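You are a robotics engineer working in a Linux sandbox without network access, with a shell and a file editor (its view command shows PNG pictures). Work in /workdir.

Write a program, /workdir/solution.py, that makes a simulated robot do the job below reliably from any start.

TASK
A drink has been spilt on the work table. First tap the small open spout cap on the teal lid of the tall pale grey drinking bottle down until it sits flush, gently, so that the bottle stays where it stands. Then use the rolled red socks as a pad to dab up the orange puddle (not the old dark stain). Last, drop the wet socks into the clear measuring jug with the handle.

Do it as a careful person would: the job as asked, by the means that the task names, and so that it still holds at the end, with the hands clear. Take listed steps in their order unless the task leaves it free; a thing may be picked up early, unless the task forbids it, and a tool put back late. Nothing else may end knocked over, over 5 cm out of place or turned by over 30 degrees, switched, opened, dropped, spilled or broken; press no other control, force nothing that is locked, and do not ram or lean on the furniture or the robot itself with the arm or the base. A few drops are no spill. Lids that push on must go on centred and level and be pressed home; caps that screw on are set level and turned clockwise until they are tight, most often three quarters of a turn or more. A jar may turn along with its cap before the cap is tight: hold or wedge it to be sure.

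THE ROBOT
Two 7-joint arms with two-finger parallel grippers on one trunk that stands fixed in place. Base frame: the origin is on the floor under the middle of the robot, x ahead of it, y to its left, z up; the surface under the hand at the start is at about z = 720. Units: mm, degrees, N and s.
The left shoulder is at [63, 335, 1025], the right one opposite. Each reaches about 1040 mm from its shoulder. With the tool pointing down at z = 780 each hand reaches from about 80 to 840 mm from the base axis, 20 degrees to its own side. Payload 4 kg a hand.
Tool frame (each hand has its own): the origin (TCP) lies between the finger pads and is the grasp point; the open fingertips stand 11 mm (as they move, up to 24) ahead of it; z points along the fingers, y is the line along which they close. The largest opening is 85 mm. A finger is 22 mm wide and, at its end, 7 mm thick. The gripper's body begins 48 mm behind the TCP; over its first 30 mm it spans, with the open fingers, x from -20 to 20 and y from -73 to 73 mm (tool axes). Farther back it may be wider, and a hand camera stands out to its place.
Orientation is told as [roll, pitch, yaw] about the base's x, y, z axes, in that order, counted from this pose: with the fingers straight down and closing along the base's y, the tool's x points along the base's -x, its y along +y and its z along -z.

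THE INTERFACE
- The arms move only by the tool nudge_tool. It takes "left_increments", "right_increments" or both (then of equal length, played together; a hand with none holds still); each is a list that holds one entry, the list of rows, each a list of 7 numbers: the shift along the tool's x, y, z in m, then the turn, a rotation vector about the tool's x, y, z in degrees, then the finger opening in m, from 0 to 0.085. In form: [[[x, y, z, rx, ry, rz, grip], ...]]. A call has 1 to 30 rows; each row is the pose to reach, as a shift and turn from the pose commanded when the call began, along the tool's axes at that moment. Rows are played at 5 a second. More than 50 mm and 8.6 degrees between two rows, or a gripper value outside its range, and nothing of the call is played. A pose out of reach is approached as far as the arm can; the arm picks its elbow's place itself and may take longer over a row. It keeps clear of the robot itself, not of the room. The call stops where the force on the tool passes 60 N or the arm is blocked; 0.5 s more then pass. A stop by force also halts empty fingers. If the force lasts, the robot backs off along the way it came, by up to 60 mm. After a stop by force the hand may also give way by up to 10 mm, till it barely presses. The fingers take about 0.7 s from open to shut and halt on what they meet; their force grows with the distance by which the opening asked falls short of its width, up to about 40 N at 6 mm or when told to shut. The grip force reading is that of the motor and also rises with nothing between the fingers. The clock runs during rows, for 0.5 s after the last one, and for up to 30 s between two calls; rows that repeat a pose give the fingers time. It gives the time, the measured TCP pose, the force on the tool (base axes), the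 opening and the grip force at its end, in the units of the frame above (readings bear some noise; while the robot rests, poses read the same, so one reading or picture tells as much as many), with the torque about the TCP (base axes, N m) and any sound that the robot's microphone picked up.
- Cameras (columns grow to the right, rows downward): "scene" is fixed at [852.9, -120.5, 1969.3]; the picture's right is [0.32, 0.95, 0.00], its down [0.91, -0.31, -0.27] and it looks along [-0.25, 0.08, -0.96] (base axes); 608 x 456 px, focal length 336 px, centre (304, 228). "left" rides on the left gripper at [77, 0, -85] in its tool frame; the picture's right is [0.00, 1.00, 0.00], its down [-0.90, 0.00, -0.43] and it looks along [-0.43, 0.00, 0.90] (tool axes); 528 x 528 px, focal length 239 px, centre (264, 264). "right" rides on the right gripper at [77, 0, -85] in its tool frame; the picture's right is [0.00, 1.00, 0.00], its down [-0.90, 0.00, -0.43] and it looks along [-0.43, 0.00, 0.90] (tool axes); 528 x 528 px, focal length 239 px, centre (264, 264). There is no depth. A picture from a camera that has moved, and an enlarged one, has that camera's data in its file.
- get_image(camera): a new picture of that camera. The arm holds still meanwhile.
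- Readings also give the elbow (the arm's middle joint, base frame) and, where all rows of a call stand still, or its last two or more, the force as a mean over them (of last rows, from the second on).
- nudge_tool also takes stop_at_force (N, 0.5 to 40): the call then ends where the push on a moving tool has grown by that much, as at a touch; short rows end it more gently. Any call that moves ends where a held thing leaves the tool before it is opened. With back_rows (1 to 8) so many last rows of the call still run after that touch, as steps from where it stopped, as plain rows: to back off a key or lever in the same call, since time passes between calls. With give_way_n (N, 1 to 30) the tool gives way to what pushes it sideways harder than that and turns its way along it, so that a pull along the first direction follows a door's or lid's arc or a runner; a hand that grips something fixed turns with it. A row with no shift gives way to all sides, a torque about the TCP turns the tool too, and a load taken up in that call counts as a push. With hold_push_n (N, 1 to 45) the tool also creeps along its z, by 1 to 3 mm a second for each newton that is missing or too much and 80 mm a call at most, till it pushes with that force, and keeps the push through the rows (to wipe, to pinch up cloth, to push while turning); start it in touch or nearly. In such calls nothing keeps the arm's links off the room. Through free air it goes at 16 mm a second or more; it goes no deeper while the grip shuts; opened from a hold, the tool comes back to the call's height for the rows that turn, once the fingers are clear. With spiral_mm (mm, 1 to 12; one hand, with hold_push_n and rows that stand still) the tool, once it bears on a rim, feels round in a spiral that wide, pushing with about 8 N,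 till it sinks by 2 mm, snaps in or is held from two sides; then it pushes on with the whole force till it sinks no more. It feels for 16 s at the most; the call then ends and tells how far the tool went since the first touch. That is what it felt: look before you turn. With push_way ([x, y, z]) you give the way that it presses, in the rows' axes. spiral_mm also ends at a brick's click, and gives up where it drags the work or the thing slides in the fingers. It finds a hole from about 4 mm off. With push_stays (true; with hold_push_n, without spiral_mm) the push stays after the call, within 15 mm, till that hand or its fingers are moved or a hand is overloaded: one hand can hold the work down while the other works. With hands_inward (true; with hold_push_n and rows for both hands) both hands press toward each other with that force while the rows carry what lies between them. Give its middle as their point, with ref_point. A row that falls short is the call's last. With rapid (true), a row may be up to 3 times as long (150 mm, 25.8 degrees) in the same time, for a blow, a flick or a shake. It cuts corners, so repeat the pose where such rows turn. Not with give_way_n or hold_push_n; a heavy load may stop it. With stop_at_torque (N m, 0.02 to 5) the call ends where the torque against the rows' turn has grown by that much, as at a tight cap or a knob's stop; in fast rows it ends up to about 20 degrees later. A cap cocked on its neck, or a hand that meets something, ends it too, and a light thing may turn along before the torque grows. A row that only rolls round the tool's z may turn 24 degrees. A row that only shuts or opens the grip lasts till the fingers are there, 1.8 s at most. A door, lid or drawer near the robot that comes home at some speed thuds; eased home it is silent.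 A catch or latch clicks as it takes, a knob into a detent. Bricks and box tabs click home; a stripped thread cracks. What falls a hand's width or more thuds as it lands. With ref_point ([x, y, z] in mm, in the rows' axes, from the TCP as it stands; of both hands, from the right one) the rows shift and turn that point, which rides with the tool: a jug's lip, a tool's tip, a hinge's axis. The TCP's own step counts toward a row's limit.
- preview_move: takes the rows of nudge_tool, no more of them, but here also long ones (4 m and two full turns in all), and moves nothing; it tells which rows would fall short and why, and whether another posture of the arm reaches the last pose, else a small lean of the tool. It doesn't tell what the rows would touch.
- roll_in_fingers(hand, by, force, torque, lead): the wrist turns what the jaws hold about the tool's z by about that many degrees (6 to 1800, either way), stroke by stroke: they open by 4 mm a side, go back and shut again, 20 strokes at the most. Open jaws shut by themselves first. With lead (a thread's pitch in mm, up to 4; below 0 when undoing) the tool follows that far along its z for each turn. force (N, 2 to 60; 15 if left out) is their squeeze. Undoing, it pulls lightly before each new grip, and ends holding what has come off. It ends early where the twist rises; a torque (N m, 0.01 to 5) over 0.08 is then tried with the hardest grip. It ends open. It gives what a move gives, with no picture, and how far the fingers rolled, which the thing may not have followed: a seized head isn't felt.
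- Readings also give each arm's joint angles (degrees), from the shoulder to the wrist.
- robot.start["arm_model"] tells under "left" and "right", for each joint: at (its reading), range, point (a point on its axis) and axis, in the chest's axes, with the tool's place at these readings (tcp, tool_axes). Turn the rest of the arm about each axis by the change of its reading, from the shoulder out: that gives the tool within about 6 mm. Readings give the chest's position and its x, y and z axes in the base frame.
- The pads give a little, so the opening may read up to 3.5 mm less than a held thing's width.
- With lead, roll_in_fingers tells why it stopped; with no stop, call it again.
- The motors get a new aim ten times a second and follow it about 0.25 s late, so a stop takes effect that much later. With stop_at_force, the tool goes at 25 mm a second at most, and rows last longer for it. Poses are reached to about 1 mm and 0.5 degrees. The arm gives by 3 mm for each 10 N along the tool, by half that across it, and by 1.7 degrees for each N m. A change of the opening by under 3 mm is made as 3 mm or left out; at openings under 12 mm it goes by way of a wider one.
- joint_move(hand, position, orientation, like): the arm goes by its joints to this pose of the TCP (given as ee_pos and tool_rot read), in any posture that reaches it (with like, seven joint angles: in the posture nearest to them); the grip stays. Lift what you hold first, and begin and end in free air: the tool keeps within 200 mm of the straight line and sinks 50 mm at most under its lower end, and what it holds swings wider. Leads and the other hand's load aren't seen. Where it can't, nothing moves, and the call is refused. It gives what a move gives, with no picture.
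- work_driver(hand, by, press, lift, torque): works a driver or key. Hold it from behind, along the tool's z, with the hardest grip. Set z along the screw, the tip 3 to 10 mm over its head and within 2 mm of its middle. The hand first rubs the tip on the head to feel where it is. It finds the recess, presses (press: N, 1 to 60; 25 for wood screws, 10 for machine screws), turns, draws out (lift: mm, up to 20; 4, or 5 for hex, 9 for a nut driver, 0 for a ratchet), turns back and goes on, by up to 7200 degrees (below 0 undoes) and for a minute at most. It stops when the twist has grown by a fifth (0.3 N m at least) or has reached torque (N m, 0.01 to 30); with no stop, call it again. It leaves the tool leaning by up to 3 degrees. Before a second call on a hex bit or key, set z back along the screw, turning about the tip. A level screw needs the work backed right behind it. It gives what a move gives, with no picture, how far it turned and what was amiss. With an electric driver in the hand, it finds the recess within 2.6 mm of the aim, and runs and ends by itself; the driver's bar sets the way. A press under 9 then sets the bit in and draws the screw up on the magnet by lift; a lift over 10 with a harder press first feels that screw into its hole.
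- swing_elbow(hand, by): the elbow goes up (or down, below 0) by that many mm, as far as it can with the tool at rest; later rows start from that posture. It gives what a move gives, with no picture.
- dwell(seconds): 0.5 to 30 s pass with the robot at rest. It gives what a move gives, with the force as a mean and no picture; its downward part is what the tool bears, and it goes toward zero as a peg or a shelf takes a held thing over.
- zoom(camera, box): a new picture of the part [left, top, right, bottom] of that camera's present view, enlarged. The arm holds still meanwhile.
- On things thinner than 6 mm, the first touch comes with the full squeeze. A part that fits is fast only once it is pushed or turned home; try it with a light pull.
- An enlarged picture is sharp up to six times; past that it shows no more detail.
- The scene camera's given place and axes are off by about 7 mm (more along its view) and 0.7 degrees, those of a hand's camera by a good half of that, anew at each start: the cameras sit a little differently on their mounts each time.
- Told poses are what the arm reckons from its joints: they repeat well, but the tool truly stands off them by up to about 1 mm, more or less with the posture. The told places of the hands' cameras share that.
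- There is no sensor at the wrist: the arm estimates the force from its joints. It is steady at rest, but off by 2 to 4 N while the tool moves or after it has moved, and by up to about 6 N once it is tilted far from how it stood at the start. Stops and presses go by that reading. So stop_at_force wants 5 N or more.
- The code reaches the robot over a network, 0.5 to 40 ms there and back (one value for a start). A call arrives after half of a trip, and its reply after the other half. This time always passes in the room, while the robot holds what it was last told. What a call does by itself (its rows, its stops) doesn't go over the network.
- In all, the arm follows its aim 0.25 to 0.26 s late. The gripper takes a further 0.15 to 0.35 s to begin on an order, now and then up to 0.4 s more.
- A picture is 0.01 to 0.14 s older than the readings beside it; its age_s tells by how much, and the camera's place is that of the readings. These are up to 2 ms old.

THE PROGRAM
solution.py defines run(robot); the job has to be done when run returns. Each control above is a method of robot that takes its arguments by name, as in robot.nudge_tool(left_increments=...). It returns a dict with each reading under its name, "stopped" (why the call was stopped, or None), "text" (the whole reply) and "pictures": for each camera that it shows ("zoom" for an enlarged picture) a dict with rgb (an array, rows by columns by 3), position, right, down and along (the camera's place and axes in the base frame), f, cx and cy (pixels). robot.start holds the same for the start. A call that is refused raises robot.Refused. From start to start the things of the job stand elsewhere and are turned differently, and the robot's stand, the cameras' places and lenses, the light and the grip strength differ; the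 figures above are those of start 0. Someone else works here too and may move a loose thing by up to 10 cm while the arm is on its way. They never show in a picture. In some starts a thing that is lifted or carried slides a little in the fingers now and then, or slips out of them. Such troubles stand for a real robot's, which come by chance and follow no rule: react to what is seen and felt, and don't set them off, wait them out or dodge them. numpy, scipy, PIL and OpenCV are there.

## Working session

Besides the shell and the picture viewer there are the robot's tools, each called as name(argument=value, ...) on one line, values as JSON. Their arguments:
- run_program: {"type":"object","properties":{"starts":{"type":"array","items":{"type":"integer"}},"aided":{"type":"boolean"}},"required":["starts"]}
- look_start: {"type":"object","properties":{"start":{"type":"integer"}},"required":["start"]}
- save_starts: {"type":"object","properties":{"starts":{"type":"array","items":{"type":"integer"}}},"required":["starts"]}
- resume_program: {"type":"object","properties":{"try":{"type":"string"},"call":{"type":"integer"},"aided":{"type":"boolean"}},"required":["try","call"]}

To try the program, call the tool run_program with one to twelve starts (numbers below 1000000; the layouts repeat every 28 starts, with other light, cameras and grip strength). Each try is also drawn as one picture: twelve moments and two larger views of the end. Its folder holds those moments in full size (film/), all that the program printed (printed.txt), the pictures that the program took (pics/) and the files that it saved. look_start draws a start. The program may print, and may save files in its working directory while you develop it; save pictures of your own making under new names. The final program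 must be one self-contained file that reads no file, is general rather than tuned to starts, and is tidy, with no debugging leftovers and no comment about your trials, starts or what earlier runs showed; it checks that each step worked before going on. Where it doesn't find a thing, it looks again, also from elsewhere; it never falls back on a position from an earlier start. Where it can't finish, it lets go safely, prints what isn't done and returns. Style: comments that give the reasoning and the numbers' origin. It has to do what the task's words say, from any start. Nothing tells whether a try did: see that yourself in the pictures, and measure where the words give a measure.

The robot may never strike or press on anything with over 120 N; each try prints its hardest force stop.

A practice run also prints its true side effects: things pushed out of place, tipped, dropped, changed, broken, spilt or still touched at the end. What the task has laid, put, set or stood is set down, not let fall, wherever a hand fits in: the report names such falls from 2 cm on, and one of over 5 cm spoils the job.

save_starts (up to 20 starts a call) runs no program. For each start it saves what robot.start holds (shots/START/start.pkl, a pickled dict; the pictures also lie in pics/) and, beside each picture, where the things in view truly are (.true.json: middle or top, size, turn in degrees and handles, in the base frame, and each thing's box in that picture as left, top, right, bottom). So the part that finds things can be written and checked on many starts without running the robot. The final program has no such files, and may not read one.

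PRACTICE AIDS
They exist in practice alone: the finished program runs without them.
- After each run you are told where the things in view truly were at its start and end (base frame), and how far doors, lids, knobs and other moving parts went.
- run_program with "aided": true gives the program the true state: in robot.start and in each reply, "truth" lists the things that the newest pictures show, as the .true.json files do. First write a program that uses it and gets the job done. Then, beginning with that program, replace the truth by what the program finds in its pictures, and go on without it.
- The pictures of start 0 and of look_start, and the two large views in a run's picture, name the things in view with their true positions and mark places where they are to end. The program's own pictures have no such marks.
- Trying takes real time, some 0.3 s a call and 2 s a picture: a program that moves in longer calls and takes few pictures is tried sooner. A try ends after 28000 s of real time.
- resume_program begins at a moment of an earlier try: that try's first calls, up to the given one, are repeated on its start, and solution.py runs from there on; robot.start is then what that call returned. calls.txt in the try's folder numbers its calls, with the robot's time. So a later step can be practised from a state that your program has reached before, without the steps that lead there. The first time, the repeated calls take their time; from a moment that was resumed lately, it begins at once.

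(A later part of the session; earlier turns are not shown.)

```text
10 [[-2.0, 5.0]] [([-7.0, -9.0, -1.0], 0, ''), ([15.0, -20.0, -2.0], 0, '')] ([-19.0, -6.0], 39) 0.2
11 [[10.0, -3.0]] [([-7.0, -0.0, -0.0], 0, ''), ([24.0, -15.0, -2.0], 0, '')] None 0.3
12 [[0.0, -10.0]] [([-2.0, -6.0, -1.0], 0, ''), ([5.0, -18.0, -2.0], 0, '')] ([-14.0, -3.0], 40) 0.2
13 [[-2.0, 22.0]] [([-4.0, -7.0, -3.0], 0, ''), ([1.0, 10.0, -2.0], 1, '')] ([-14.0, -4.0], 38) 0.3
14 [[1.0, -3.0]] [([-6.0, -1.0, -0.0], -4, ''), ([5.0, 4.0, -2.0], -1, '')] ([-14.0, -7.0], 40) 0.4
15 [[-2.0, 12.0]] [([-2.0, 4.0, -1.0], -2, ''), ([6.0, 13.0, -2.0], -1, '')] ([-16.0, 1.0], 39) 0.3
16 [[-2.0, -1.0]] [([-1.0, -1.0, -0.0], 0, ''), ([5.0, -10.0, -2.0], -1, '')] ([-10.0, -5.0], 39) 0.1
17 [[-19.0, 9.0]] [([-6.0, -2.0, 0.0], 1, ''), ([6.0, -3.0, -2.0], 0, '')] ([-19.0, 1.0], 39) 0.2
18 [[-15.0, 10.0]] [([-3.0, -1.0, -1.0], 1, ''), ([-6.0, 6.0, -2.0], 2, '')] ([-11.0, -3.0], 36) 0.2
19 [[-6.0, 14.0]] [([5.0, -7.0, -2.0], -1, ''), ([4.0, -0.0, -2.0], -2, '')] ([-10.0, -6.0], 40) 0.3
20 [[-14.0, 1.0]] [([5.0, 4.0, 0.0], 0, ''), ([5.0, -4.0, -2.0], 6, '')] ([-14.0, 2.0], 38) 0.5
21 [[-19.0, 11.0]] [([8.0, -8.0, -1.0], 1, ''), ([-1.0, 5.0, -2.0], 0, '')] ([-8.0, -6.0], 37) 0.3
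22 [[-17.0, 14.0]] [([1.0, 4.0, -1.0], 0, ''), ([-11.0, 4.0, -2.0], 2, '')] ([-13.0, -0.0], 37) 0.3
23 [[-25.0, 21.0]] [([-1.0, -3.0, -1.0], 1, ''), ([-12.0, -3.0, -2.0], 1, '')] ([-7.0, -2.0], 38) 0.2
24 [[-20.0, 18.0]] [([-7.0, -2.0, -1.0], 0, ''), ([-20.0, 6.0, -2.0], -1, '')] ([-17.0, -1.0], 37) 0.5
25 [[-8.0, 9.0]] [([-1.0, -1.0, -2.0], 0, ''), ([-8.0, -6.0, -2.0], 0, '')] ([-12.0, 1.0], 39) 0.2
26 [[-21.0, 7.0]] [([6.0, 4.0, 1.0], 0, ''), ([-5.0, 2.0, -2.0], -1, '')] ([-10.0, -1.0], 40) 0.5
27 [[-12.0, -6.0]] [([-11.0, 4.0, -1.0], 0, ''), ([-5.0, -15.0, -2.0], 1, '')] ([-23.0, -1.0], 39) 0.2
28 [[-7.0, 0.0]] [([-8.0, -5.0, -1.0], 1, ''), ([-3.0, -9.0, -2.0], 1, '')] ([-18.0, -5.0], 39) 0.4
29 [[-27.0, 18.0]] [([-5.0, -6.0, -1.0], 0, ''), None] ([-16.0, -4.0], 38) 0.2
30 [[-10.0, 19.0]] [([2.0, -4.0, -2.0], 2, ''), ([1.0, 2.0, -2.0], 1, '')] ([-8.0, 0.0], 37) 0.2
31 [[-4.0, 8.0]] [([-5.0, -0.0, -0.0], -1, ''), ([3.0, -2.0, -2.0], 0, '')] ([-10.0, 2.0], 39) 0.4
32 [[-5.0, -6.0]] [([8.0, -3.0, -1.0], 0, ''), ([9.0, -27.0, 11.0], -33, 'UP')] ([-7.0, -3.0], 39) 0.6
33 [[-36.0, 14.0]] [([-6.0, -6.0, 0.0], 0, ''), ([-20.0, 15.0, -2.0], 0, '')] ([-13.0, -7.0], 42) 0.2
34 [[-16.0, 7.0]] [([4.0, 2.0, -1.0], -1, ''), ([-16.0, 11.0, -2.0], -2, '')] ([-9.0, -2.0], 41) 0.4
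35 [[-15.0, 16.0]] [([3.0, -8.0, -1.0], 0, ''), ([-9.0, 8.0, -2.0], -1, '')] ([-12.0, -7.0], 37) 0.2
36 [[-14.0, 1.0]] [([4.0, 3.0, -1.0], 0, ''), ([2.0, -7.0, -2.0], -1, '')] ([-5.0, 0.0], 37) 0.2
37 [[11.0, -1.0]] [([9.0, -2.0, -2.0], -1, ''), ([23.0, -11.0, -2.0], 0, '')] ([-5.0, 0.0], 39) 0.3
38 [[-14.0, 17.0]] [([12.0, -6.0, -2.0], 0, ''), ([0.0, 4.0, -2.0], 0, '')] ([-6.0, -4.0], 38) 0.3
39 [[-6.0, 8.0]] [([-4.0, -2.0, -0.0], 1, ''), ([4.0, -3.0, -2.0], 1, '')] ([-14.0, -2.0], 36) 0.6
40 [[-18.0, 16.0]] [([6.0, -9.0, 0.0], 0, ''), ([-5.0, 14.0, -2.0], 0, '')] None 0.6
41 [[-12.0, -8.0]] [([-2.0, -7.0, 0.0], 3, ''), ([-13.0, -22.0, -2.0], 5, '')] ([-12.0, -7.0], 41) 0.4
42 [[-4.0, 10.0]] [([-4.0, -2.0, -0.0], 0, ''), ([1.0, -4.0, -2.0], 1, '')] ([-16.0, -4.0], 37) 0.2
43 [[-2.0, -11.0]] [([-0.0, 1.0, -0.0], -1, ''), ([14.0, -16.0, -2.0], 0, '')] ([-0.0, -3.0], 40) 0.3
44 [[-3.0, 8.0]] [([-9.0, 5.0, -1.0], -1, ''), ([9.0, -5.0, -2.0], 3, '')] ([-19.0, -2.0], 39) 0.6
45 [[-20.0, 7.0]] [([2.0, -9.0, -1.0], -1, ''), ([-18.0, -3.0, -2.0], 1, '')] ([-15.0, -8.0], 38) 0.7
46 [[-19.0, 14.0]] [([1.0, 2.0, 0.0], 0, ''), ([-5.0, 1.0, -2.0], 2, '')] ([-16.0, -1.0], 38) 0.4
47 [[-14.0, -3.0]] [([-0.0, -5.0, -3.0], 0, ''), ([-0.0, -24.0, -2.0], 0, '')] ([-9.0, -0.0], 37) 0.4
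48 [[10.0, 8.0]] [([1.0, 0.0, 0.0], -2, ''), ([23.0, -5.0, -2.0], -1, '')] ([-16.0, -5.0], 39) 0.7
49 [[8.0, 9.0]] [([7.0, -4.0, -1.0], 0, ''), ([12.0, -8.0, -2.0], -2, '')] ([-4.0, 1.0], 38) 0.4
50 [[-31.0, 17.0]] [([8.0, 11.0, -1.0], -1, ''), None] ([-6.0, 8.0], 37) 0.6
51 [[-10.0, 18.0]] [([-1.0, -0.0, -1.0], 0, ''), ([-10.0, -1.0, -2.0], 2, '')] ([-12.0, 2.0], 39) 0.4
52 [[-13.0, 9.0]] [([-2.0, -1.0, -2.0], 0, ''), ([-5.0, 0.0, -2.0], 0, '')] ([-11.0, -2.0], 39) 0.3
53 [[-1.0, -0.0]] [([-8.0, -2.0, -1.0], 1, ''), ([-5.0, -14.0, -2.0], 2, '')] ([-16.0, -4.0], 38) 0.3
54 [[-23.0, -3.0], [-548.0, 86.0]] [([5.0, 5.0, 0.0], 0, ''), ([-18.0, -8.0, -2.0], 2, '')] ([-12.0, 3.0], 40) 0.4
55 [[-21.0, 16.0]] [([-6.0, -4.0, -1.0], 1, ''), ([8.0, 14.0, -2.0], -1, '')] ([-20.0, -7.0], 39) 0.3
```

run_program(starts=[0,12,18], aided=true)

```text
start 0: the program ran to its end; ended at 113 s after 83 calls; force stops 0; side effects: none; picture: runs/011_start0/film.png
truly, at the start (base frame, mm): spout cap middle [922.0, -240.0, 1012.0], turned to 80.0 degrees (shut 0.0, open 130.0); rolled socks middle [431.0, 74.0, 750.0], turned -58.0 degrees; measuring jug middle [407.0, 257.0, 792.0], turned -18.0 degrees; pocket skirt middle [438.0, -265.0, 726.0], its own corners [[226.0, -40.0, 690.0], [231.0, -293.0, 658.0], [799.0, -452.0, 730.0], [842.0, -233.0, 741.0]], 100% lying open
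truly, at the end (base frame, mm): spout cap middle [960.0, -240.0, 991.0], turned to -0.0 degrees (shut 0.0, open 130.0); rolled socks middle [393.0, 262.0, 755.0], turned -28.0 degrees; measuring jug middle [407.0, 257.0, 792.0], turned -18.0 degrees; carry loop middle [926.0, -240.0, 933.0], turned to -0.0 degrees (shut 0.0, open 130.0); lint roller middle [535.0, 470.0, 746.0], turned -86.0 degrees; small scrubbing brush middle [630.0, 250.0, 737.0], turned -10.0 degrees; bottle lid middle [960.0, -240.0, 952.0], turned 90.0 degrees; marker pen middle [640.0, 350.0, 729.0], turned -20.0 degrees; maroon skirt middle [456.0, -360.0, 724.0], its own corners [[229.0, -184.0, 685.0], [232.0, -336.0, 673.0], [805.0, -615.0, 726.0], [884.0, -401.0, 726.0]], 100% lying open; jersey skirt middle [660.0, -371.0, 729.0], its own corners [[467.0, -119.0, 721.0], [639.0, -552.0, 727.0], [782.0, -526.0, 723.0], [878.0, -207.0, 721.0]], 100% lying open; spotted skirt middle [506.0, -250.0, 727.0], its own corners [[307.0, -11.0, 721.0], [265.0, -277.0, 721.0], [730.0, -508.0, 729.0], [815.0, -297.0, 732.0]], 100% lying open; pocket skirt middle [438.0, -265.0, 726.0], its own corners [[226.0, -40.0, 690.0], [231.0, -293.0, 658.0], [799.0, -452.0, 730.0], [842.0, -233.0, 741.0]], 100% lying open
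truly, parts that move: spout cap turns from 0 (shut) to 130 (open) degrees: 80 at the start, -0 to 80 on the way, -0 at the end; carry loop turns from 0 (shut) to 130 (open) degrees: -0 at the start, -0 to -0 on the way, -0 at the end; house key turns from -50 (shut) to 50 (open) degrees: -0 at the start, -0 to -0 on the way, -0 at the end; door key turns from -50 (shut) to 50 (open) degrees: -0 at the start, -0 to -0 on the way, -0 at the end; leather key strap turns from -25 (shut) to 90 (open) degrees: -0.8 at the start, -0.8 to -0.8 on the way, -0.8 at the end; left temple turns from 0 (shut) to 90 (open) degrees: -0 at the start, -0 to -0 on the way, -0 at the end
ose now li
63 l 88.2 7 [552.1, 23.7, 763.3] [-0.1, 0.0, 152.2] F [-0.2, 0.8, 4.3] w 39.2 q [37, 53, 11, 76, -11, 50, 4] {'hold_push_n': 5.0} 
64 l 89.2 2 [552.2, 23.9, 782.2] [-0.1, -0.3, 152.3] F [1.0, -0.3, -1.1] w 39.2 q [37, 52, 11, 75, -11, 53, 3]  
65 l 90.1 2 [522.9, 42.1, 783.1] [-0.1, -0.2, 152.2] F [1.4, 0.1, 1.2] w 39.2 q [38, 48, 11, 84, -11, 48, 4]  
66 l 92.0 10 [523.3, 42.5, 763.3] [-0.1, -0.3, 152.2] F [1.0, -1.1, 1.9] w 39.2 q [37, 50, 10, 84, -11, 46, 4] {'stop_at_force': 6} stopped in row 7 (left hand): the force on the tool changed by as much as was asked; the commanded pose now li
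67 l 93.9 7 [523.3, 42.4, 763.1] [-0.1, 0.0, 152.3] F [1.8, -1.5, 4.0] w 39.2 q [37, 50, 10, 85, -11, 45, 4] {'hold_push_n': 5.0} 
68 l 94.8 2 [522.9, 42.5, 782.6] [-0.1, -0.3, 152.2] F [1.6, 1.4, -1.3] w 39.2 q [38, 48, 10, 84, -10, 48, 4]  
69 l 96.3 5 [473.9, 93.2, 817.8] [0.3, 0.0, 152.7] F [0.3, 0.3, -0.1] w 39.2 q [36, 38, 10, 98, -9, 44, 6]  
70 get_image left
   T rolled socks [476.0, 93.0, 804.0] -27.0 0
# held [-1.2, 4.9, 14.7, 5.2, 0.5] 0.94
71 zoom left
# wet 0 None None
72 l 97.7 4 [459.2, 101.0, 868.9] [0.3, 0.0, 152.6] F [0.5, -0.8, 0.3] w 39.2 q [37, 31, 11, 99, -8, 49, 5]  
73 get_image left
   T rolled socks [461.0, 101.0, 855.0] -27.0 0
# held [-1.2, 5.2, 17.6, -1.8, 0.6] 0.92
74 zoom left
# wet 0 None None
75 l 101.2 14 [327.9, 290.3, 968.7] [0.3, -0.1, 152.7] F [0.2, -0.4, -0.6] w 39.2 q [24, 0, 17, 121, 0, 58, 19]  
76 get_image left
   T rolled socks [329.0, 290.0, 955.0] -27.0 0
# jug [389.0, 260.5] 0.76 0 344 0.82
# held [-0.3, 5.1, 10.4, 12.6, 0.5] 0.91
77 l 102.9 3 [389.6, 260.3, 947.9] [0.3, -0.2, 152.6] F [-0.3, -0.2, -0.2] w 39.2 q [27, 11, 19, 114, -4, 55, 21]  
78 get_image left
   T rolled socks [391.0, 260.0, 934.0] -27.0 0
# jug [389.0, 260.5] 0.48 0 132 0.91
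79 l 107.8 18 [388.5, 260.6, 862.9] [0.3, -0.2, 152.6] F [0.4, 0.3, 1.0] w 39.2 q [24, 20, 16, 122, -9, 38, 25] {'stop_at_force': 6} 
80 l 109.5 4 [388.4, 260.6, 862.9] [0.3, -0.2, 152.6] F [0.3, 0.1, 1.4] w 64.0 q [24, 20, 16, 122, -9, 38, 25]  
81 l 111.2 6 [388.7, 260.9, 948.1] [0.2, -0.1, 152.6] F [0.1, -1.1, -0.7] w 64.0 q [26, 10, 17, 114, -4, 55, 20]  
82 get_image left
   T rolled socks [393.0, 262.0, 755.0] -28.0 2
# socks [[0.96, [[385.2, 257.8, 748.4], 152.63, False]]]
Done: the cap is shut, the puddle is dabbed up and the socks are in the jug.
83 l 113.2 7 [520.1, 320.7, 1146.9] [0.2, -0.2, -179.9] F [-0.2, -1.2, 0.5] w 63.6 q [17, 21, 27, 63, -10, 98, 7]

start 12: the program ran to its end; ended at 127 s after 94 calls; force stops 0; side effects: none; picture: runs/011_start12/film.png
truly, at the start (base frame, mm): spout cap middle [872.0, -190.0, 1012.0], turned to 80.0 degrees (shut 0.0, open 130.0); rolled socks middle [279.0, 187.0, 750.0], turned -18.0 degrees; measuring jug middle [326.0, 323.0, 792.0], turned 170.0 degrees
truly, at the end (base frame, mm): spout cap middle [910.0, -190.0, 991.0], turned to -0.0 degrees (shut 0.0, open 130.0); rolled socks middle [340.0, 321.0, 757.0], turned -24.0 degrees; measuring jug middle [326.0, 324.0, 792.0], turned 170.0 degrees; carry loop middle [876.0, -190.0, 933.0], turned to -0.0 degrees (shut 0.0, open 130.0); bottle lid middle [910.0, -190.0, 952.0], turned 90.0 degrees; small scrubbing brush middle [580.0, 300.0, 737.0], turned -10.0 degrees; marker pen middle [590.0, 400.0, 729.0], turned -20.0 degrees; lint roller middle [485.0, 520.0, 746.0], turned -86.0 degrees; jersey skirt middle [610.0, -321.0, 729.0], its own corners [[417.0, -69.0, 721.0], [589.0, -502.0, 727.0], [732.0, -476.0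, 723.0], [828.0, -157.0, 721.0]], 100% lying open; floral skirt middle [570.0, -384.0, 723.0], its own corners [[282.0, -152.0, 721.0], [237.0, -359.0, 721.0], [947.0, -627.0, 721.0], [932.0, -294.0, 721.0]], 100% lying open; maroon skirt middle [406.0, -310.0, 724.0], its own corners [[179.0, -134.0, 685.0], [182.0, -286.0, 673.0], [755.0, -565.0, 726.0], [834.0, -351.0, 726.0]], 100% lying open
truly, parts that move: spout cap turns from 0 (shut) to 130 (open) degrees: 80 at the start, -0 to 80 on the way, -0 at the end; carry loop turns from 0 (shut) to 130 (open) degrees: -0 at the start, -0 to -0 on the way, -0 at the end; house key turns from -50 (shut) to 50 (open) degrees: -0 at the start, -0 to -0 on the way, -0 at the end; door key turns from -50 (shut) to 50 (open) degrees: -0 at the start, -0 to -0 on the way, -0 at the end; leather key strap turns from -25 (shut) to 90 (open) degrees: -0.8 at the start, -0.8 to -0.8 on the way, -0.8 at the end; left temple turns from 0 (shut) to 90 (open) degrees: -0 at the start, -0 to -0 on the way, -0 at the end
9, 141.3, 818.5] [0.2, -0.1, 156.9] F [-0.4, -1.1, 0.7] w 37.9 q [25, 31, -3, 113, 2, 35, -7]  
74 get_image left
   T rolled socks [414.0, 141.0, 805.0] -23.0 16
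# held [2.3, -1.3, 13.2, 8.5, 0.6] 0.94
75 zoom left
# wet 518 [465.3, 98.8] [472.9, 108.2]
76 l 103.2 4 [468.5, 104.1, 784.0] [0.2, -0.3, 156.8] F [-0.2, -0.1, -1.0] w 37.9 q [26, 41, -3, 101, 2, 38, -8]  
77 l 105.1 10 [468.4, 104.1, 764.5] [0.2, -0.2, 156.8] F [0.1, 0.6, 0.2] w 37.9 q [26, 43, -2, 101, 3, 35, -8] {'stop_at_force': 6} stopped in row 7 (left hand): the force on the tool changed by as much as was asked; the commanded pose now li
78 l 107.1 7 [468.9, 103.7, 764.3] [0.2, 0.0, 156.8] F [-0.4, 1.0, 4.0] w 37.9 q [26, 43, -2, 101, 3, 34, -8] {'hold_push_n': 5.0} 
79 l 108.0 2 [469.3, 103.6, 784.1] [0.2, -0.2, 156.8] F [-0.3, 1.1, -1.5] w 37.9 q [26, 41, -3, 101, 2, 38, -8]  
80 l 109.5 5 [414.2, 141.5, 818.2] [0.0, -0.2, 156.9] F [0.6, -0.1, -0.1] w 37.9 q [25, 31, -3, 112, 3, 35, -7]  
81 get_image left
# held [2.8, -1.0, 13.4, 8.6, 0.6] 0.94
82 zoom left
# wet 0 None None
83 l 111.0 4 [397.6, 148.2, 868.1] [-0.1, -0.2, 156.8] F [0.4, 0.1, -0.2] w 37.9 q [25, 24, -4, 113, 2, 42, -7]  
84 get_image left
   T rolled socks [397.0, 148.0, 854.0] -23.0 16
# held [2.1, -1.2, 13.9, 6.6, 0.6] 0.93
85 zoom left
# wet 0 None None
86 l 114.5 14 [282.3, 350.4, 969.0] [-0.1, -0.3, 156.9] F [-0.6, 0.1, 0.2] w 37.9 q [4, -6, 8, 127, 1, 58, 26]  
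87 get_image left
   T rolled socks [282.0, 350.0, 955.0] -23.0 16
# jug [344.2, 322.8] 0.73 0 170 1.08
# held [3.0, -1.0, 10.3, 11.1, 0.5] 0.92
88 l 116.7 3 [341.8, 323.3, 947.9] [-0.2, -0.3, 156.8] F [0.2, 0.3, -0.3] w 37.9 q [7, 4, 6, 122, 0, 53, 22]  
89 get_image left
   T rolled socks [342.0, 323.0, 934.0] -23.0 16
# jug [344.2, 321.5] 0.5 0 174 1.34
90 l 121.3 18 [341.1, 324.0, 862.9] [-0.1, -0.4, 156.8] F [-0.2, 0.8, 1.4] w 37.9 q [5, 14, 5, 131, -1, 34, 24] {'stop_at_force': 6} 
91 l 123.1 4 [341.1, 324.1, 862.9] [-0.1, -0.4, 156.8] F [-0.2, 0.9, 1.8] w 64.4 q [5, 14, 5, 131, -1, 34, 24]  
92 l 124.8 6 [341.6, 323.2, 948.0] [-0.2, -0.3, 156.8] F [0.2, 1.4, 0.3] w 64.4 q [6, 3, 5, 122, 0, 53, 22]  
93 get_image left
   T rolled socks [340.0, 321.0, 757.0] -24.0 50
   T measuring jug [337.0, 322.0] 170.0 0
# socks [[0.97, [[341.3, 320.0, 750.7], 156.53, False]]]
Done: the cap is shut, the puddle is dabbed up and the socks are in the jug.
94 l 126.8 7 [520.4, 319.2, 1148.1] [-0.3, -0.1, -179.9] F [-0.7, 1.0, -0.2] w 64.4 q [6, 20, 9, 62, -3, 97, 1]

start 18: the program ran to its end; ended at 119 s after 83 calls; force stops 0; side effects: none; picture: runs/011_start18/film.png
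truly, at the start (base frame, mm): spout cap middle [872.0, -190.0, 1012.0], turned to 80.0 degrees (shut 0.0, open 130.0); rolled socks middle [229.0, 133.0, 750.0], turned -89.0 degrees; measuring jug middle [295.0, 285.0, 792.0], turned 176.0 degrees; pocket skirt middle [388.0, -215.0, 726.0], its own corners [[176.0, 10.0, 690.0], [181.0, -243.0, 658.0], [749.0, -402.0, 730.0], [792.0, -183.0, 741.0]], 100% lying open; spotted skirt middle [456.0, -200.0, 727.0], its own corners [[257.0, 39.0, 721.0], [215.0, -227.0, 721.0], [680.0, -458.0, 729.0], [765.0, -247.0, 732.0]], 100% lying open
truly, at the end (base frame, mm): spout cap middle [910.0, -190.0, 991.0], turned to -0.0 degrees (shut 0.0, open 130.0); rolled socks middle [311.0, 284.0, 759.0], turned -37.0 degrees; measuring jug middle [296.0, 285.0, 792.0], turned 176.0 degrees; carry loop middle [876.0, -190.0, 933.0], turned to -0.0 degrees (shut 0.0, open 130.0); bottle lid middle [910.0, -190.0, 952.0], turned 90.0 degrees; small scrubbing brush middle [580.0, 300.0, 737.0], turned -10.0 degrees; marker pen middle [590.0, 400.0, 729.0], turned -20.0 degrees; lint roller middle [485.0, 520.0, 746.0], turned -86.0 degrees; jersey skirt middle [610.0, -321.0, 729.0], its own corners [[417.0, -69.0, 721.0], [589.0, -502.0, 727.0], [732.0, -476.0, 723.0], [828.0, -157.0, 721.0]], 100% lying open; floral skirt middle [570.0, -384.0, 723.0], its own corners [[282.0, -152.0, 721.0], [237.0, -359.0, 721.0], [947.0, -627.0, 721.0], [932.0, -294.0, 721.0]], 100% lying open; maroon skirt middle [406.0, -310.0, 724.0], its own corners [[179.0, -134.0, 685.0], [182.0, -286.0, 673.0], [755.0, -565.0, 726.0], [834.0, -351.0, 726.0]], 100% lying open
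truly, parts that move: spout cap turns from 0 (shut) to 130 (open) degrees: 80 at the start, -0 to 80 on the way, -0 at the end; carry loop turns from 0 (shut) to 130 (open) degrees: -0 at the start, -0 to -0 on the way, -0 at the end; house key turns from -50 (shut) to 50 (open) degrees: -0 at the start, -0 to -0 on the way, -0 at the end; door key turns from -50 (shut) to 50 (open) degrees: -0 at the start, -0 to -0 on the way, -0 at the end; leather key strap turns from -25 (shut) to 90 (open) degrees: -0.8 at the start, -0.8 to -0.8 on the way, -0.8 at the end; left temple turns from 0 (shut) to 90 (open) degrees: -0 at the start, -0 to -0 on the way, -0 at the end
, 93, -9, 40, 7] {'hold_push_n': 5.0} 
64 l 93.6 2 [503.5, 74.5, 781.0] [0.0, 0.3, 150.8] F [-2.1, -1.9, 0.0] w 40.8 q [35, 45, 8, 92, -9, 42, 7]  
65 l 94.6 2 [476.0, 92.4, 781.8] [-0.1, -0.1, 151.3] F [-3.3, -0.3, 2.4] w 40.8 q [35, 42, 8, 99, -9, 39, 7]  
66 l 96.6 9 [475.5, 92.4, 759.4] [-0.1, -0.2, 151.2] F [-2.0, -0.5, 3.9] w 40.8 q [35, 44, 8, 99, -9, 36, 7] {'stop_at_force': 6} stopped in row 7 (left hand): the force on the tool changed by as much as was asked; the commanded pose now li
67 l 98.5 7 [475.7, 92.3, 759.4] [-0.1, -0.1, 151.2] F [-1.9, -0.7, 5.1] w 40.8 q [35, 44, 8, 99, -9, 36, 7] {'hold_push_n': 5.0} 
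68 l 99.4 2 [476.0, 92.4, 780.2] [-0.1, -0.3, 151.3] F [-1.8, -1.1, 0.6] w 40.8 q [35, 42, 8, 99, -9, 39, 6]  
69 l 101.2 6 [420.0, 148.1, 819.3] [-0.1, -0.2, 151.2] F [-2.4, -2.0, 1.5] w 40.8 q [32, 31, 8, 112, -7, 36, 9]  
70 get_image left
   T rolled socks [420.0, 149.0, 809.0] -29.0 0
# held [-2.0, 3.7, 10.1, 4.1, 0.6] 0.94
71 zoom left
# wet 0 None None
72 l 102.7 4 [404.3, 157.2, 869.7] [-0.1, -0.2, 151.2] F [-1.6, -2.3, 2.1] w 40.8 q [33, 24, 9, 113, -5, 43, 7]  
73 get_image left
   T rolled socks [404.0, 157.0, 860.0] -29.0 0
# held [-1.6, 3.8, 10.1, 4.0, 0.6] 0.94
74 zoom left
# wet 0 None None
75 l 106.0 13 [249.8, 313.1, 969.7] [-0.1, 0.0, 151.3] F [-1.6, -2.3, 1.4] w 40.8 q [27, -12, 18, 131, 4, 59, 16]  
76 get_image left
   T rolled socks [250.0, 313.0, 960.0] -29.0 0
# jug [309.8, 281.0] 0.68 0 174 0.86
# held [-0.8, 4.0, 7.8, 7.8, 0.5] 0.92
77 l 108.1 3 [310.2, 280.1, 949.1] [-0.1, 0.0, 151.2] F [-3.0, -2.3, 1.8] w 40.8 q [28, 0, 17, 126, 0, 53, 17]  
78 get_image left
   T rolled socks [310.0, 280.0, 939.0] -29.0 0
# jug [307.2, 282.2] 0.48 6 178 1.15
79 l 112.7 18 [309.3, 280.6, 864.0] [-0.1, -0.1, 151.3] F [-1.9, -1.6, 2.4] w 40.8 q [25, 11, 17, 136, -5, 33, 24] {'stop_at_force': 6} 
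80 l 114.4 4 [310.0, 280.5, 864.2] [-0.1, 0.0, 151.3] F [-2.7, -1.9, 2.5] w 64.4 q [25, 11, 17, 136, -5, 33, 24]  heard: thud
81 l 116.2 6 [310.0, 279.7, 949.2] [-0.1, 0.0, 151.3] F [-4.0, -0.6, 3.2] w 64.4 q [27, 0, 16, 126, 0, 53, 17]  
82 get_image left
   T rolled socks [310.0, 284.0, 757.0] -33.0 13
   T measuring jug [307.0, 284.0] 176.0 0
# socks [[0.36, [[-83.8, 492.9, 748.0], 159.39, False]], [0.95, [[302.9, 280.4, 749.9], 146.79, False]]]
Done: the cap is shut, the puddle is dabbed up and the socks are in the jug.
83 l 118.5 8 [519.2, 320.9, 1148.6] [0.0, 0.1, -180.0] F [-2.7, -1.3, -0.3] w 64.4 q [17, 21, 27, 63, -9, 97, 6]
```

```bash
cd /workdir && wc -l dev/main.py && sed -n 1,330p dev/main.py
```

```text
979 dev/main.py
"""Shut the bottle's spout cap, dab up the puddle with the socks, drop them in the jug.

The right hand shuts the cap, the left hand handles the socks. Every thing is
found by its colour or its edges and by a small model of its shape, and is
looked at once more just before it is touched, as it may have been moved.
Units are mm, degrees and N. A pose is [x, y, z, roll, pitch, yaw] (base frame).
"""
from collections import namedtuple

import cv2
import numpy as np
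from scipy.optimize import least_squares
from scipy.spatial.transform import Rotation

# The robot and the table, from the robot's description.
TABLE = 720.0
SHOULDER = {"left": np.array([63.0, 335.0, 1025.0]), "right": np.array([63.0, -335.0, 1025.0])}
WRIST_BACK = 310.0            # the wrist joint lies this far behind the TCP
WRIST_REACH = (250.0, 725.0)  # shoulder to wrist, just inside the elbow's range
CAMERA_OUT = 77.0             # the hand camera's place along the tool's x
TIP_AHEAD = 24.0              # shut fingertips, ahead of the TCP
TIP_HALF = 11.0               # half a finger's width
OPEN = 85.0

# The things' sizes, measured in close pictures. Heights are over the table.
LID_PROFILE = ((43, 196), (43, 230), (41, 244), (34, 252), (18, 259))  # radius, height
HINGE = np.array([-31.0, 0.0, 259.0])  # from the bottle's foot; x is the way the cap shuts
CAP_TOP = 25.0                # the cap's outer face, over its hinge
ROLL_LENGTH, ROLL_RADIUS = 82.0, 26.0
JUG_RIM, JUG_RADIUS = 145.0, 59.0
JUG_FLOOR, JUG_FLOOR_RADIUS = 5.0, 48.0
JUG_HANDLE, JUG_HANDLE_OUT = 128.0, 102.0

Bottle = namedtuple("Bottle", "xy heading angle")  # heading: the way the cap shuts
Socks = namedtuple("Socks", "centre yaw upright")
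Jug = namedtuple("Jug", "xy handle")               # handle: its direction, degrees


class Failed(Exception):
    """A step cannot be done."""


class Slipped(Exception):
    """The socks are no longer in the fingers."""


# ---------------------------------------------------------------- geometry

def unit(degrees):
    """Level unit vector(s) in the given direction(s)."""
    angle = np.radians(degrees)
    return np.stack([np.cos(angle), np.sin(angle)], -1)


def bearing(vector):
    return float(np.degrees(np.arctan2(vector[1], vector[0])))


def wrap(degrees):
    return (degrees + 180.0) % 360.0 - 180.0


def distance(a, b):
    """Level distance between two places."""
    return float(np.hypot(a[0] - b[0], a[1] - b[1]))


def turn(roll=0.0, pitch=0.0, yaw=0.0):
    return Rotation.from_euler("xyz", [roll, pitch, yaw], degrees=True).as_matrix()


def tool_axes(pose):
    """The tool's axes, as columns."""
    return turn(*pose[3:]) @ np.diag([-1.0, 1.0, -1.0])


def ring(radius, height, squareness=2.0):
    """A level ring of points; a squareness over 2 makes it a rounded square."""
    way = unit(np.arange(0, 360, 15))
    way /= (np.abs(way) ** squareness).sum(1, keepdims=True) ** (1 / squareness)
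    return np.column_stack([radius * way, np.full(len(way), height)])


def block(*spans):
    """Points at most 12 mm apart that fill a box, given by its x, y and z spans."""
    axes = [np.linspace(low, high, int((high - low) / 12) + 2) for low, high in spans]
    return np.stack(np.meshgrid(*axes), -1).reshape(-1, 3)


LID = np.vstack([ring(radius, height) for radius, height in LID_PROFILE])
SPOUT = np.vstack([ring(10, 250), ring(10, 268)])
CAP = np.vstack([ring(28.5, -3, 2.7), ring(29, 10, 2.7), ring(27, 21, 2.7),
                 ring(4, CAP_TOP)]) + [31, 0, 0]
CAP_TAB = block((55, 67), (-8, 8), (1, 6))
ROLL = np.vstack([ring(ROLL_RADIUS, end * ROLL_LENGTH / 2, 2.5) for end in (-1, 1)])[:, ::-1]
# The hand in tool axes: fingers, their links, the body, the camera, a held roll.
HAND = np.vstack([block((-11, 11), (-56, 56), (-20, 20)), block((-20, 20), (-73, 73), (-80, -20)),
                  block((-45, 45), (-45, 45), (-170, -80)), block((45, 100), (-25, 25), (-115, -60)),
                  block((-42, 42), (-22, 22), (-15, 30))])


# ---------------------------------------------------------------- pictures

class View:
    """A picture together with its camera."""

    def __init__(self, picture):
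        self.rgb = np.ascontiguousarray(picture["rgb"], np.uint8)
        self.position = np.array(picture["position"], float)
        self.axes = np.array([picture["right"], picture["down"], picture["along"]], float)
        self.f = float(picture["f"])
        self.centre = np.array([picture["cx"], picture["cy"]], float) - 0.5
        self.size = np.array(self.rgb.shape[1::-1])

    def pixels(self, points, shift=0.0):
        """Where points show; shift displaces the camera along its own axes."""
        local = (np.asarray(points, float) - self.position) @ self.axes.T - shift
        return self.centre + self.f * local[..., :2] / np.maximum(local[..., 2:], 1.0)

    def on_level(self, pixels, z):
        """The x, y at which the pixels' rays meet the height z."""
        rays = ((np.asarray(pixels, float) - self.centre) / self.f) @ self.axes[:2] + self.axes[2]
        fall = np.minimum(rays[..., 2:], -1e-3)
        return self.position[:2] + rays[..., :2] * (z - self.position[2]) / fall

    def scale(self, point):
        """mm per pixel at a point."""
        return max(float((point - self.position) @ self.axes[2]), 1.0) / self.f

    def inside(self, pixels, margin=2):
        return ((pixels >= margin) & (pixels < self.size - margin)).all(-1)

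    def hsv(self):
        """Hue (degrees, 0 is red), saturation and value (0 to 1), with the grain smoothed."""
        smooth = cv2.GaussianBlur(self.rgb.astype(np.float32) / 255, (0, 0), 0.8)
        hue, saturation, value = cv2.split(cv2.cvtColor(smooth, cv2.COLOR_RGB2HSV))
        return wrap(hue), saturation, value


def teal(view):
    """The lid has a third more green than red; in shade it turns olive, yet keeps some lead."""
    red, green, blue = cv2.split(np.log(cv2.GaussianBlur(view.rgb.astype(np.float32), (0, 0), 1) + 8))
    return (green - red + 0.4 * np.minimum(green - blue, 0.15) > 0.1) & (green - blue > -0.2)


def red(view):
    """The socks: hue about 0, saturation 0.55 to 0.8."""
    hue, saturation, value = view.hsv()
    return (hue > -15) & (hue < 13) & (saturation > 0.42) & (value > 0.1)


def orange(view, least_saturation):
    """The drink: hue about 28, saturation about 0.6. The table is yellower and under 0.35."""
    hue, saturation, value = view.hsv()
    return (hue > 16) & (hue < 39) & (saturation > least_saturation) & (value > 0.35)


def disc(width):
    return cv2.getStructuringElement(cv2.MORPH_ELLIPSE, (int(width) | 1,) * 2)


def outlines(mask, thinnest=1):
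    """Outlines of a mask's patches, without parts thinner than so many pixels."""
    mask = cv2.morphologyEx(mask.astype(np.uint8), cv2.MORPH_OPEN, disc(thinnest))
    found, _ = cv2.findContours(mask, cv2.RETR_EXTERNAL, cv2.CHAIN_APPROX_NONE)
    return [outline[:, 0].astype(float) for outline in found if len(outline) >= 12]


Patch = namedtuple("Patch", "outline xy area length width")


def patches(view, mask, z, thinnest=1):
    """A mask's patches, each with the place and size it would have at the height z."""
    found = []
    for outline in outlines(mask, thinnest):
        shape = view.on_level(outline, z).astype(np.float32)
        middle, sides, _ = cv2.minAreaRect(shape)
        found.append(Patch(outline, np.array(middle), cv2.contourArea(shape), max(sides), min(sides)))
    return found


def thinned(view, outline):
    """About 100 points of an outline, none from the picture's border."""
    outline = outline[view.inside(outline)]
    return outline[::max(1, len(outline) // 100)]


def outline_gaps(view, parts, outline, shift=0.0):
    """How far (mm) each outline point lies outside the silhouette of some convex parts."""
    gaps = []
    for part in parts:
        pixels = view.pixels(part, shift)
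        hull = pixels[cv2.convexHull(pixels.astype(np.float32), returnPoints=False)[:, 0]]
        edges = np.roll(hull, -1, 0) - hull
        normals = edges[:, ::-1] * [1, -1] / (np.linalg.norm(edges, axis=1, keepdims=True) + 1e-9)
        gaps.append((outline @ normals.T - (hull * normals).sum(1)).max(1))
    # Outline pixels lie half a pixel inside the true edge.
    return (np.min(gaps, 0) + 0.5) * view.scale(parts[0].mean(0))


def overlap(view, parts, outline, shift=0.0):
    """Shared over joint area of a patch and the silhouette of some convex parts."""
    seen, drawn = np.zeros((2, *view.rgb.shape[:2]), np.uint8)
    cv2.fillPoly(seen, [outline.astype(np.int32)], 1)
    for part in parts:
        pixels = np.clip(view.pixels(part, shift), -5000, 5000)
        cv2.fillConvexPoly(drawn, cv2.convexHull(np.round(pixels).astype(np.int32)), 1)
    return (seen & drawn).sum() / max((seen | drawn).sum(), 1)


def fit(gaps, guesses, spreads):
    """The parameters, searched from each guess, that best close the outline gaps.

    Gaps of many mm (shade, glare, something in front) count for little. The
    spreads say how far each parameter is expected to lie from its guess.
    """
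    spreads = np.array(spreads, float)

    def solve(guess, softness):
        def residuals(change):
            gap = gaps(guess + change * spreads) / softness
            return np.r_[0.5 * np.sign(gap) * np.sqrt(np.log1p(gap ** 2)), change]
        return residuals

    results = []
    for guess in np.array(guesses, float):
        change = np.zeros(len(guess))
        for softness in (8.0, 1.5):
            result = least_squares(solve(guess, softness), change, x_scale="jac", max_nfev=15)
            change = result.x
        results.append((result.cost, guess + change * spreads))
    return min(results, key=lambda result: result[0])[1]


# ---------------------------------------------------------------- finding the bottle

LID_LEVEL = TABLE + 255.0  # the middle of the lid together with its cap


def bottle_parts(x, y, heading, angle):
    swing = turn(pitch=-angle).T
    parts = (LID, SPOUT, CAP @ swing + HINGE, CAP_TAB @ swing + HINGE)
    place = turn(yaw=heading).T
    return [part @ place + [x, y, TABLE] for part in parts]


def lid_places(view):
    """Places of teal patches that are about as wide as the lid, the fullest first."""
    found = []
    for patch in patches(view, teal(view), LID_LEVEL, 3):
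        scale = view.scale(np.r_[patch.xy, LID_LEVEL])
        across = np.sqrt(cv2.contourArea(patch.outline.astype(np.float32))) * scale
        if 45 < across < 150 and distance(patch.xy, SHOULDER["right"]) < 1150:
            found.append((abs(across - 85), patch.xy))
    return [xy for _, xy in sorted(found, key=lambda entry: entry[0])]


def fit_bottle(views, near, known=None):
    """The bottle as close views of one hand camera show it, or None if they show none."""
    seen = []
    for view in views:
        # Parts under 7 mm thick are left out: that is the carry loop.
        found = outlines(teal(view), 7 / view.scale(np.r_[near, LID_LEVEL]))
        if not found:
            return None
        # Shade can cut the cap off the lid, so all large patches count.
        largest = max(len(outline) for outline in found)
        found = [outline for outline in found if len(outline) > largest / 2]
        seen.append((view, found, thinned(view, np.vstack(found))))

    def gaps(p):
        parts = bottle_parts(*p[:4])
        return np.concatenate([outline_gaps(view, parts, points, p[4:]) for view, _, points in seen])

    # The camera's own shift is fitted too: it is some 4 mm off, and more along its view.
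    if known is None:
        guesses = [[*near, heading, 80, 0, 0, 0] for heading in range(0, 360, 60)]
        p = fit(gaps, guesses, [100, 100, 200, 100, 4, 4, 8])
    else:
        guesses = [[*near, known.heading, angle, 0, 0, 0] for angle in (5, 45, 85)]
        p = fit(gaps, guesses, [100, 100, 3, 100, 4, 4, 8])
    parts = bottle_parts(*p[:4])
    match = min(sum(overlap(view, parts, outline, p[4:]) for outline in found) for view, found, _ in seen)
    close = np.mean(np.abs(gaps(p)) < 2.5)
    note("bottle", p, match, close)
    if match < 0.6 or close < 0.55:
        return None
    return Bottle(p[:2], wrap(p[2]), p[3])


# ---------------------------------------------------------------- finding the socks

def roll_parts(x, y, z, yaw, tilt=0.0):
    return [ROLL @ turn(pitch=tilt, yaw=yaw).T + [x, y, z]]


def fit_socks(view, patch):
    """The roll that explains a red patch, lying or on its end, and how well it does."""
    points = thinned(view, patch.outline)
    results = []
    for tilt, height in ((0, ROLL_RADIUS + 2), (90, ROLL_LENGTH / 2)):
        level = TABLE + height
        xy = view.on_level(patch.outline.mean(0), level)
        p = fit(lambda p: outline_gaps(view, roll_parts(*p, tilt), points),
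                [[*xy, level, yaw] for yaw in ((0,) if tilt else (0, 60, 120))], [50, 50, 2, 200])
        match = overlap(view, roll_parts(*p, tilt), patch.outline)
        results.append((match, Socks(p[:3], p[3] % 180, tilt > 0)))
    return max(results, key=lambda result: result[0])


def find_socks(view, near=None):
    """The red patch that has the roll's size and shape, or None."""
    results = []
    for patch in patches(view, red(view), TABLE + ROLL_RADIUS, 3):
        if (1800 < patch.area < 12000 and patch.width > 38 and patch.length < 160
                and distance(patch.xy, SHOULDER["left"]) < 800
                and view.inside(patch.outline).mean() > 0.9
                and (near is None or distance(patch.xy, near) < 250)):
            results.append(fit_socks(view, patch))
    note("socks", results)
    match, socks = max(results, key=lambda result: result[0], default=(0, None))
    return socks if match > 0.78 else None


def held_socks(view, pose):
    """The held roll's middle in tool axes and its tilt in the fingers, or None if unseen."""
    axes = tool_axes(pose)
    between = view.pixels(pose[:3])
    found = [outline for outline in outlines(red(view), 5) if len(outline) > 150]
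    if not found:
```

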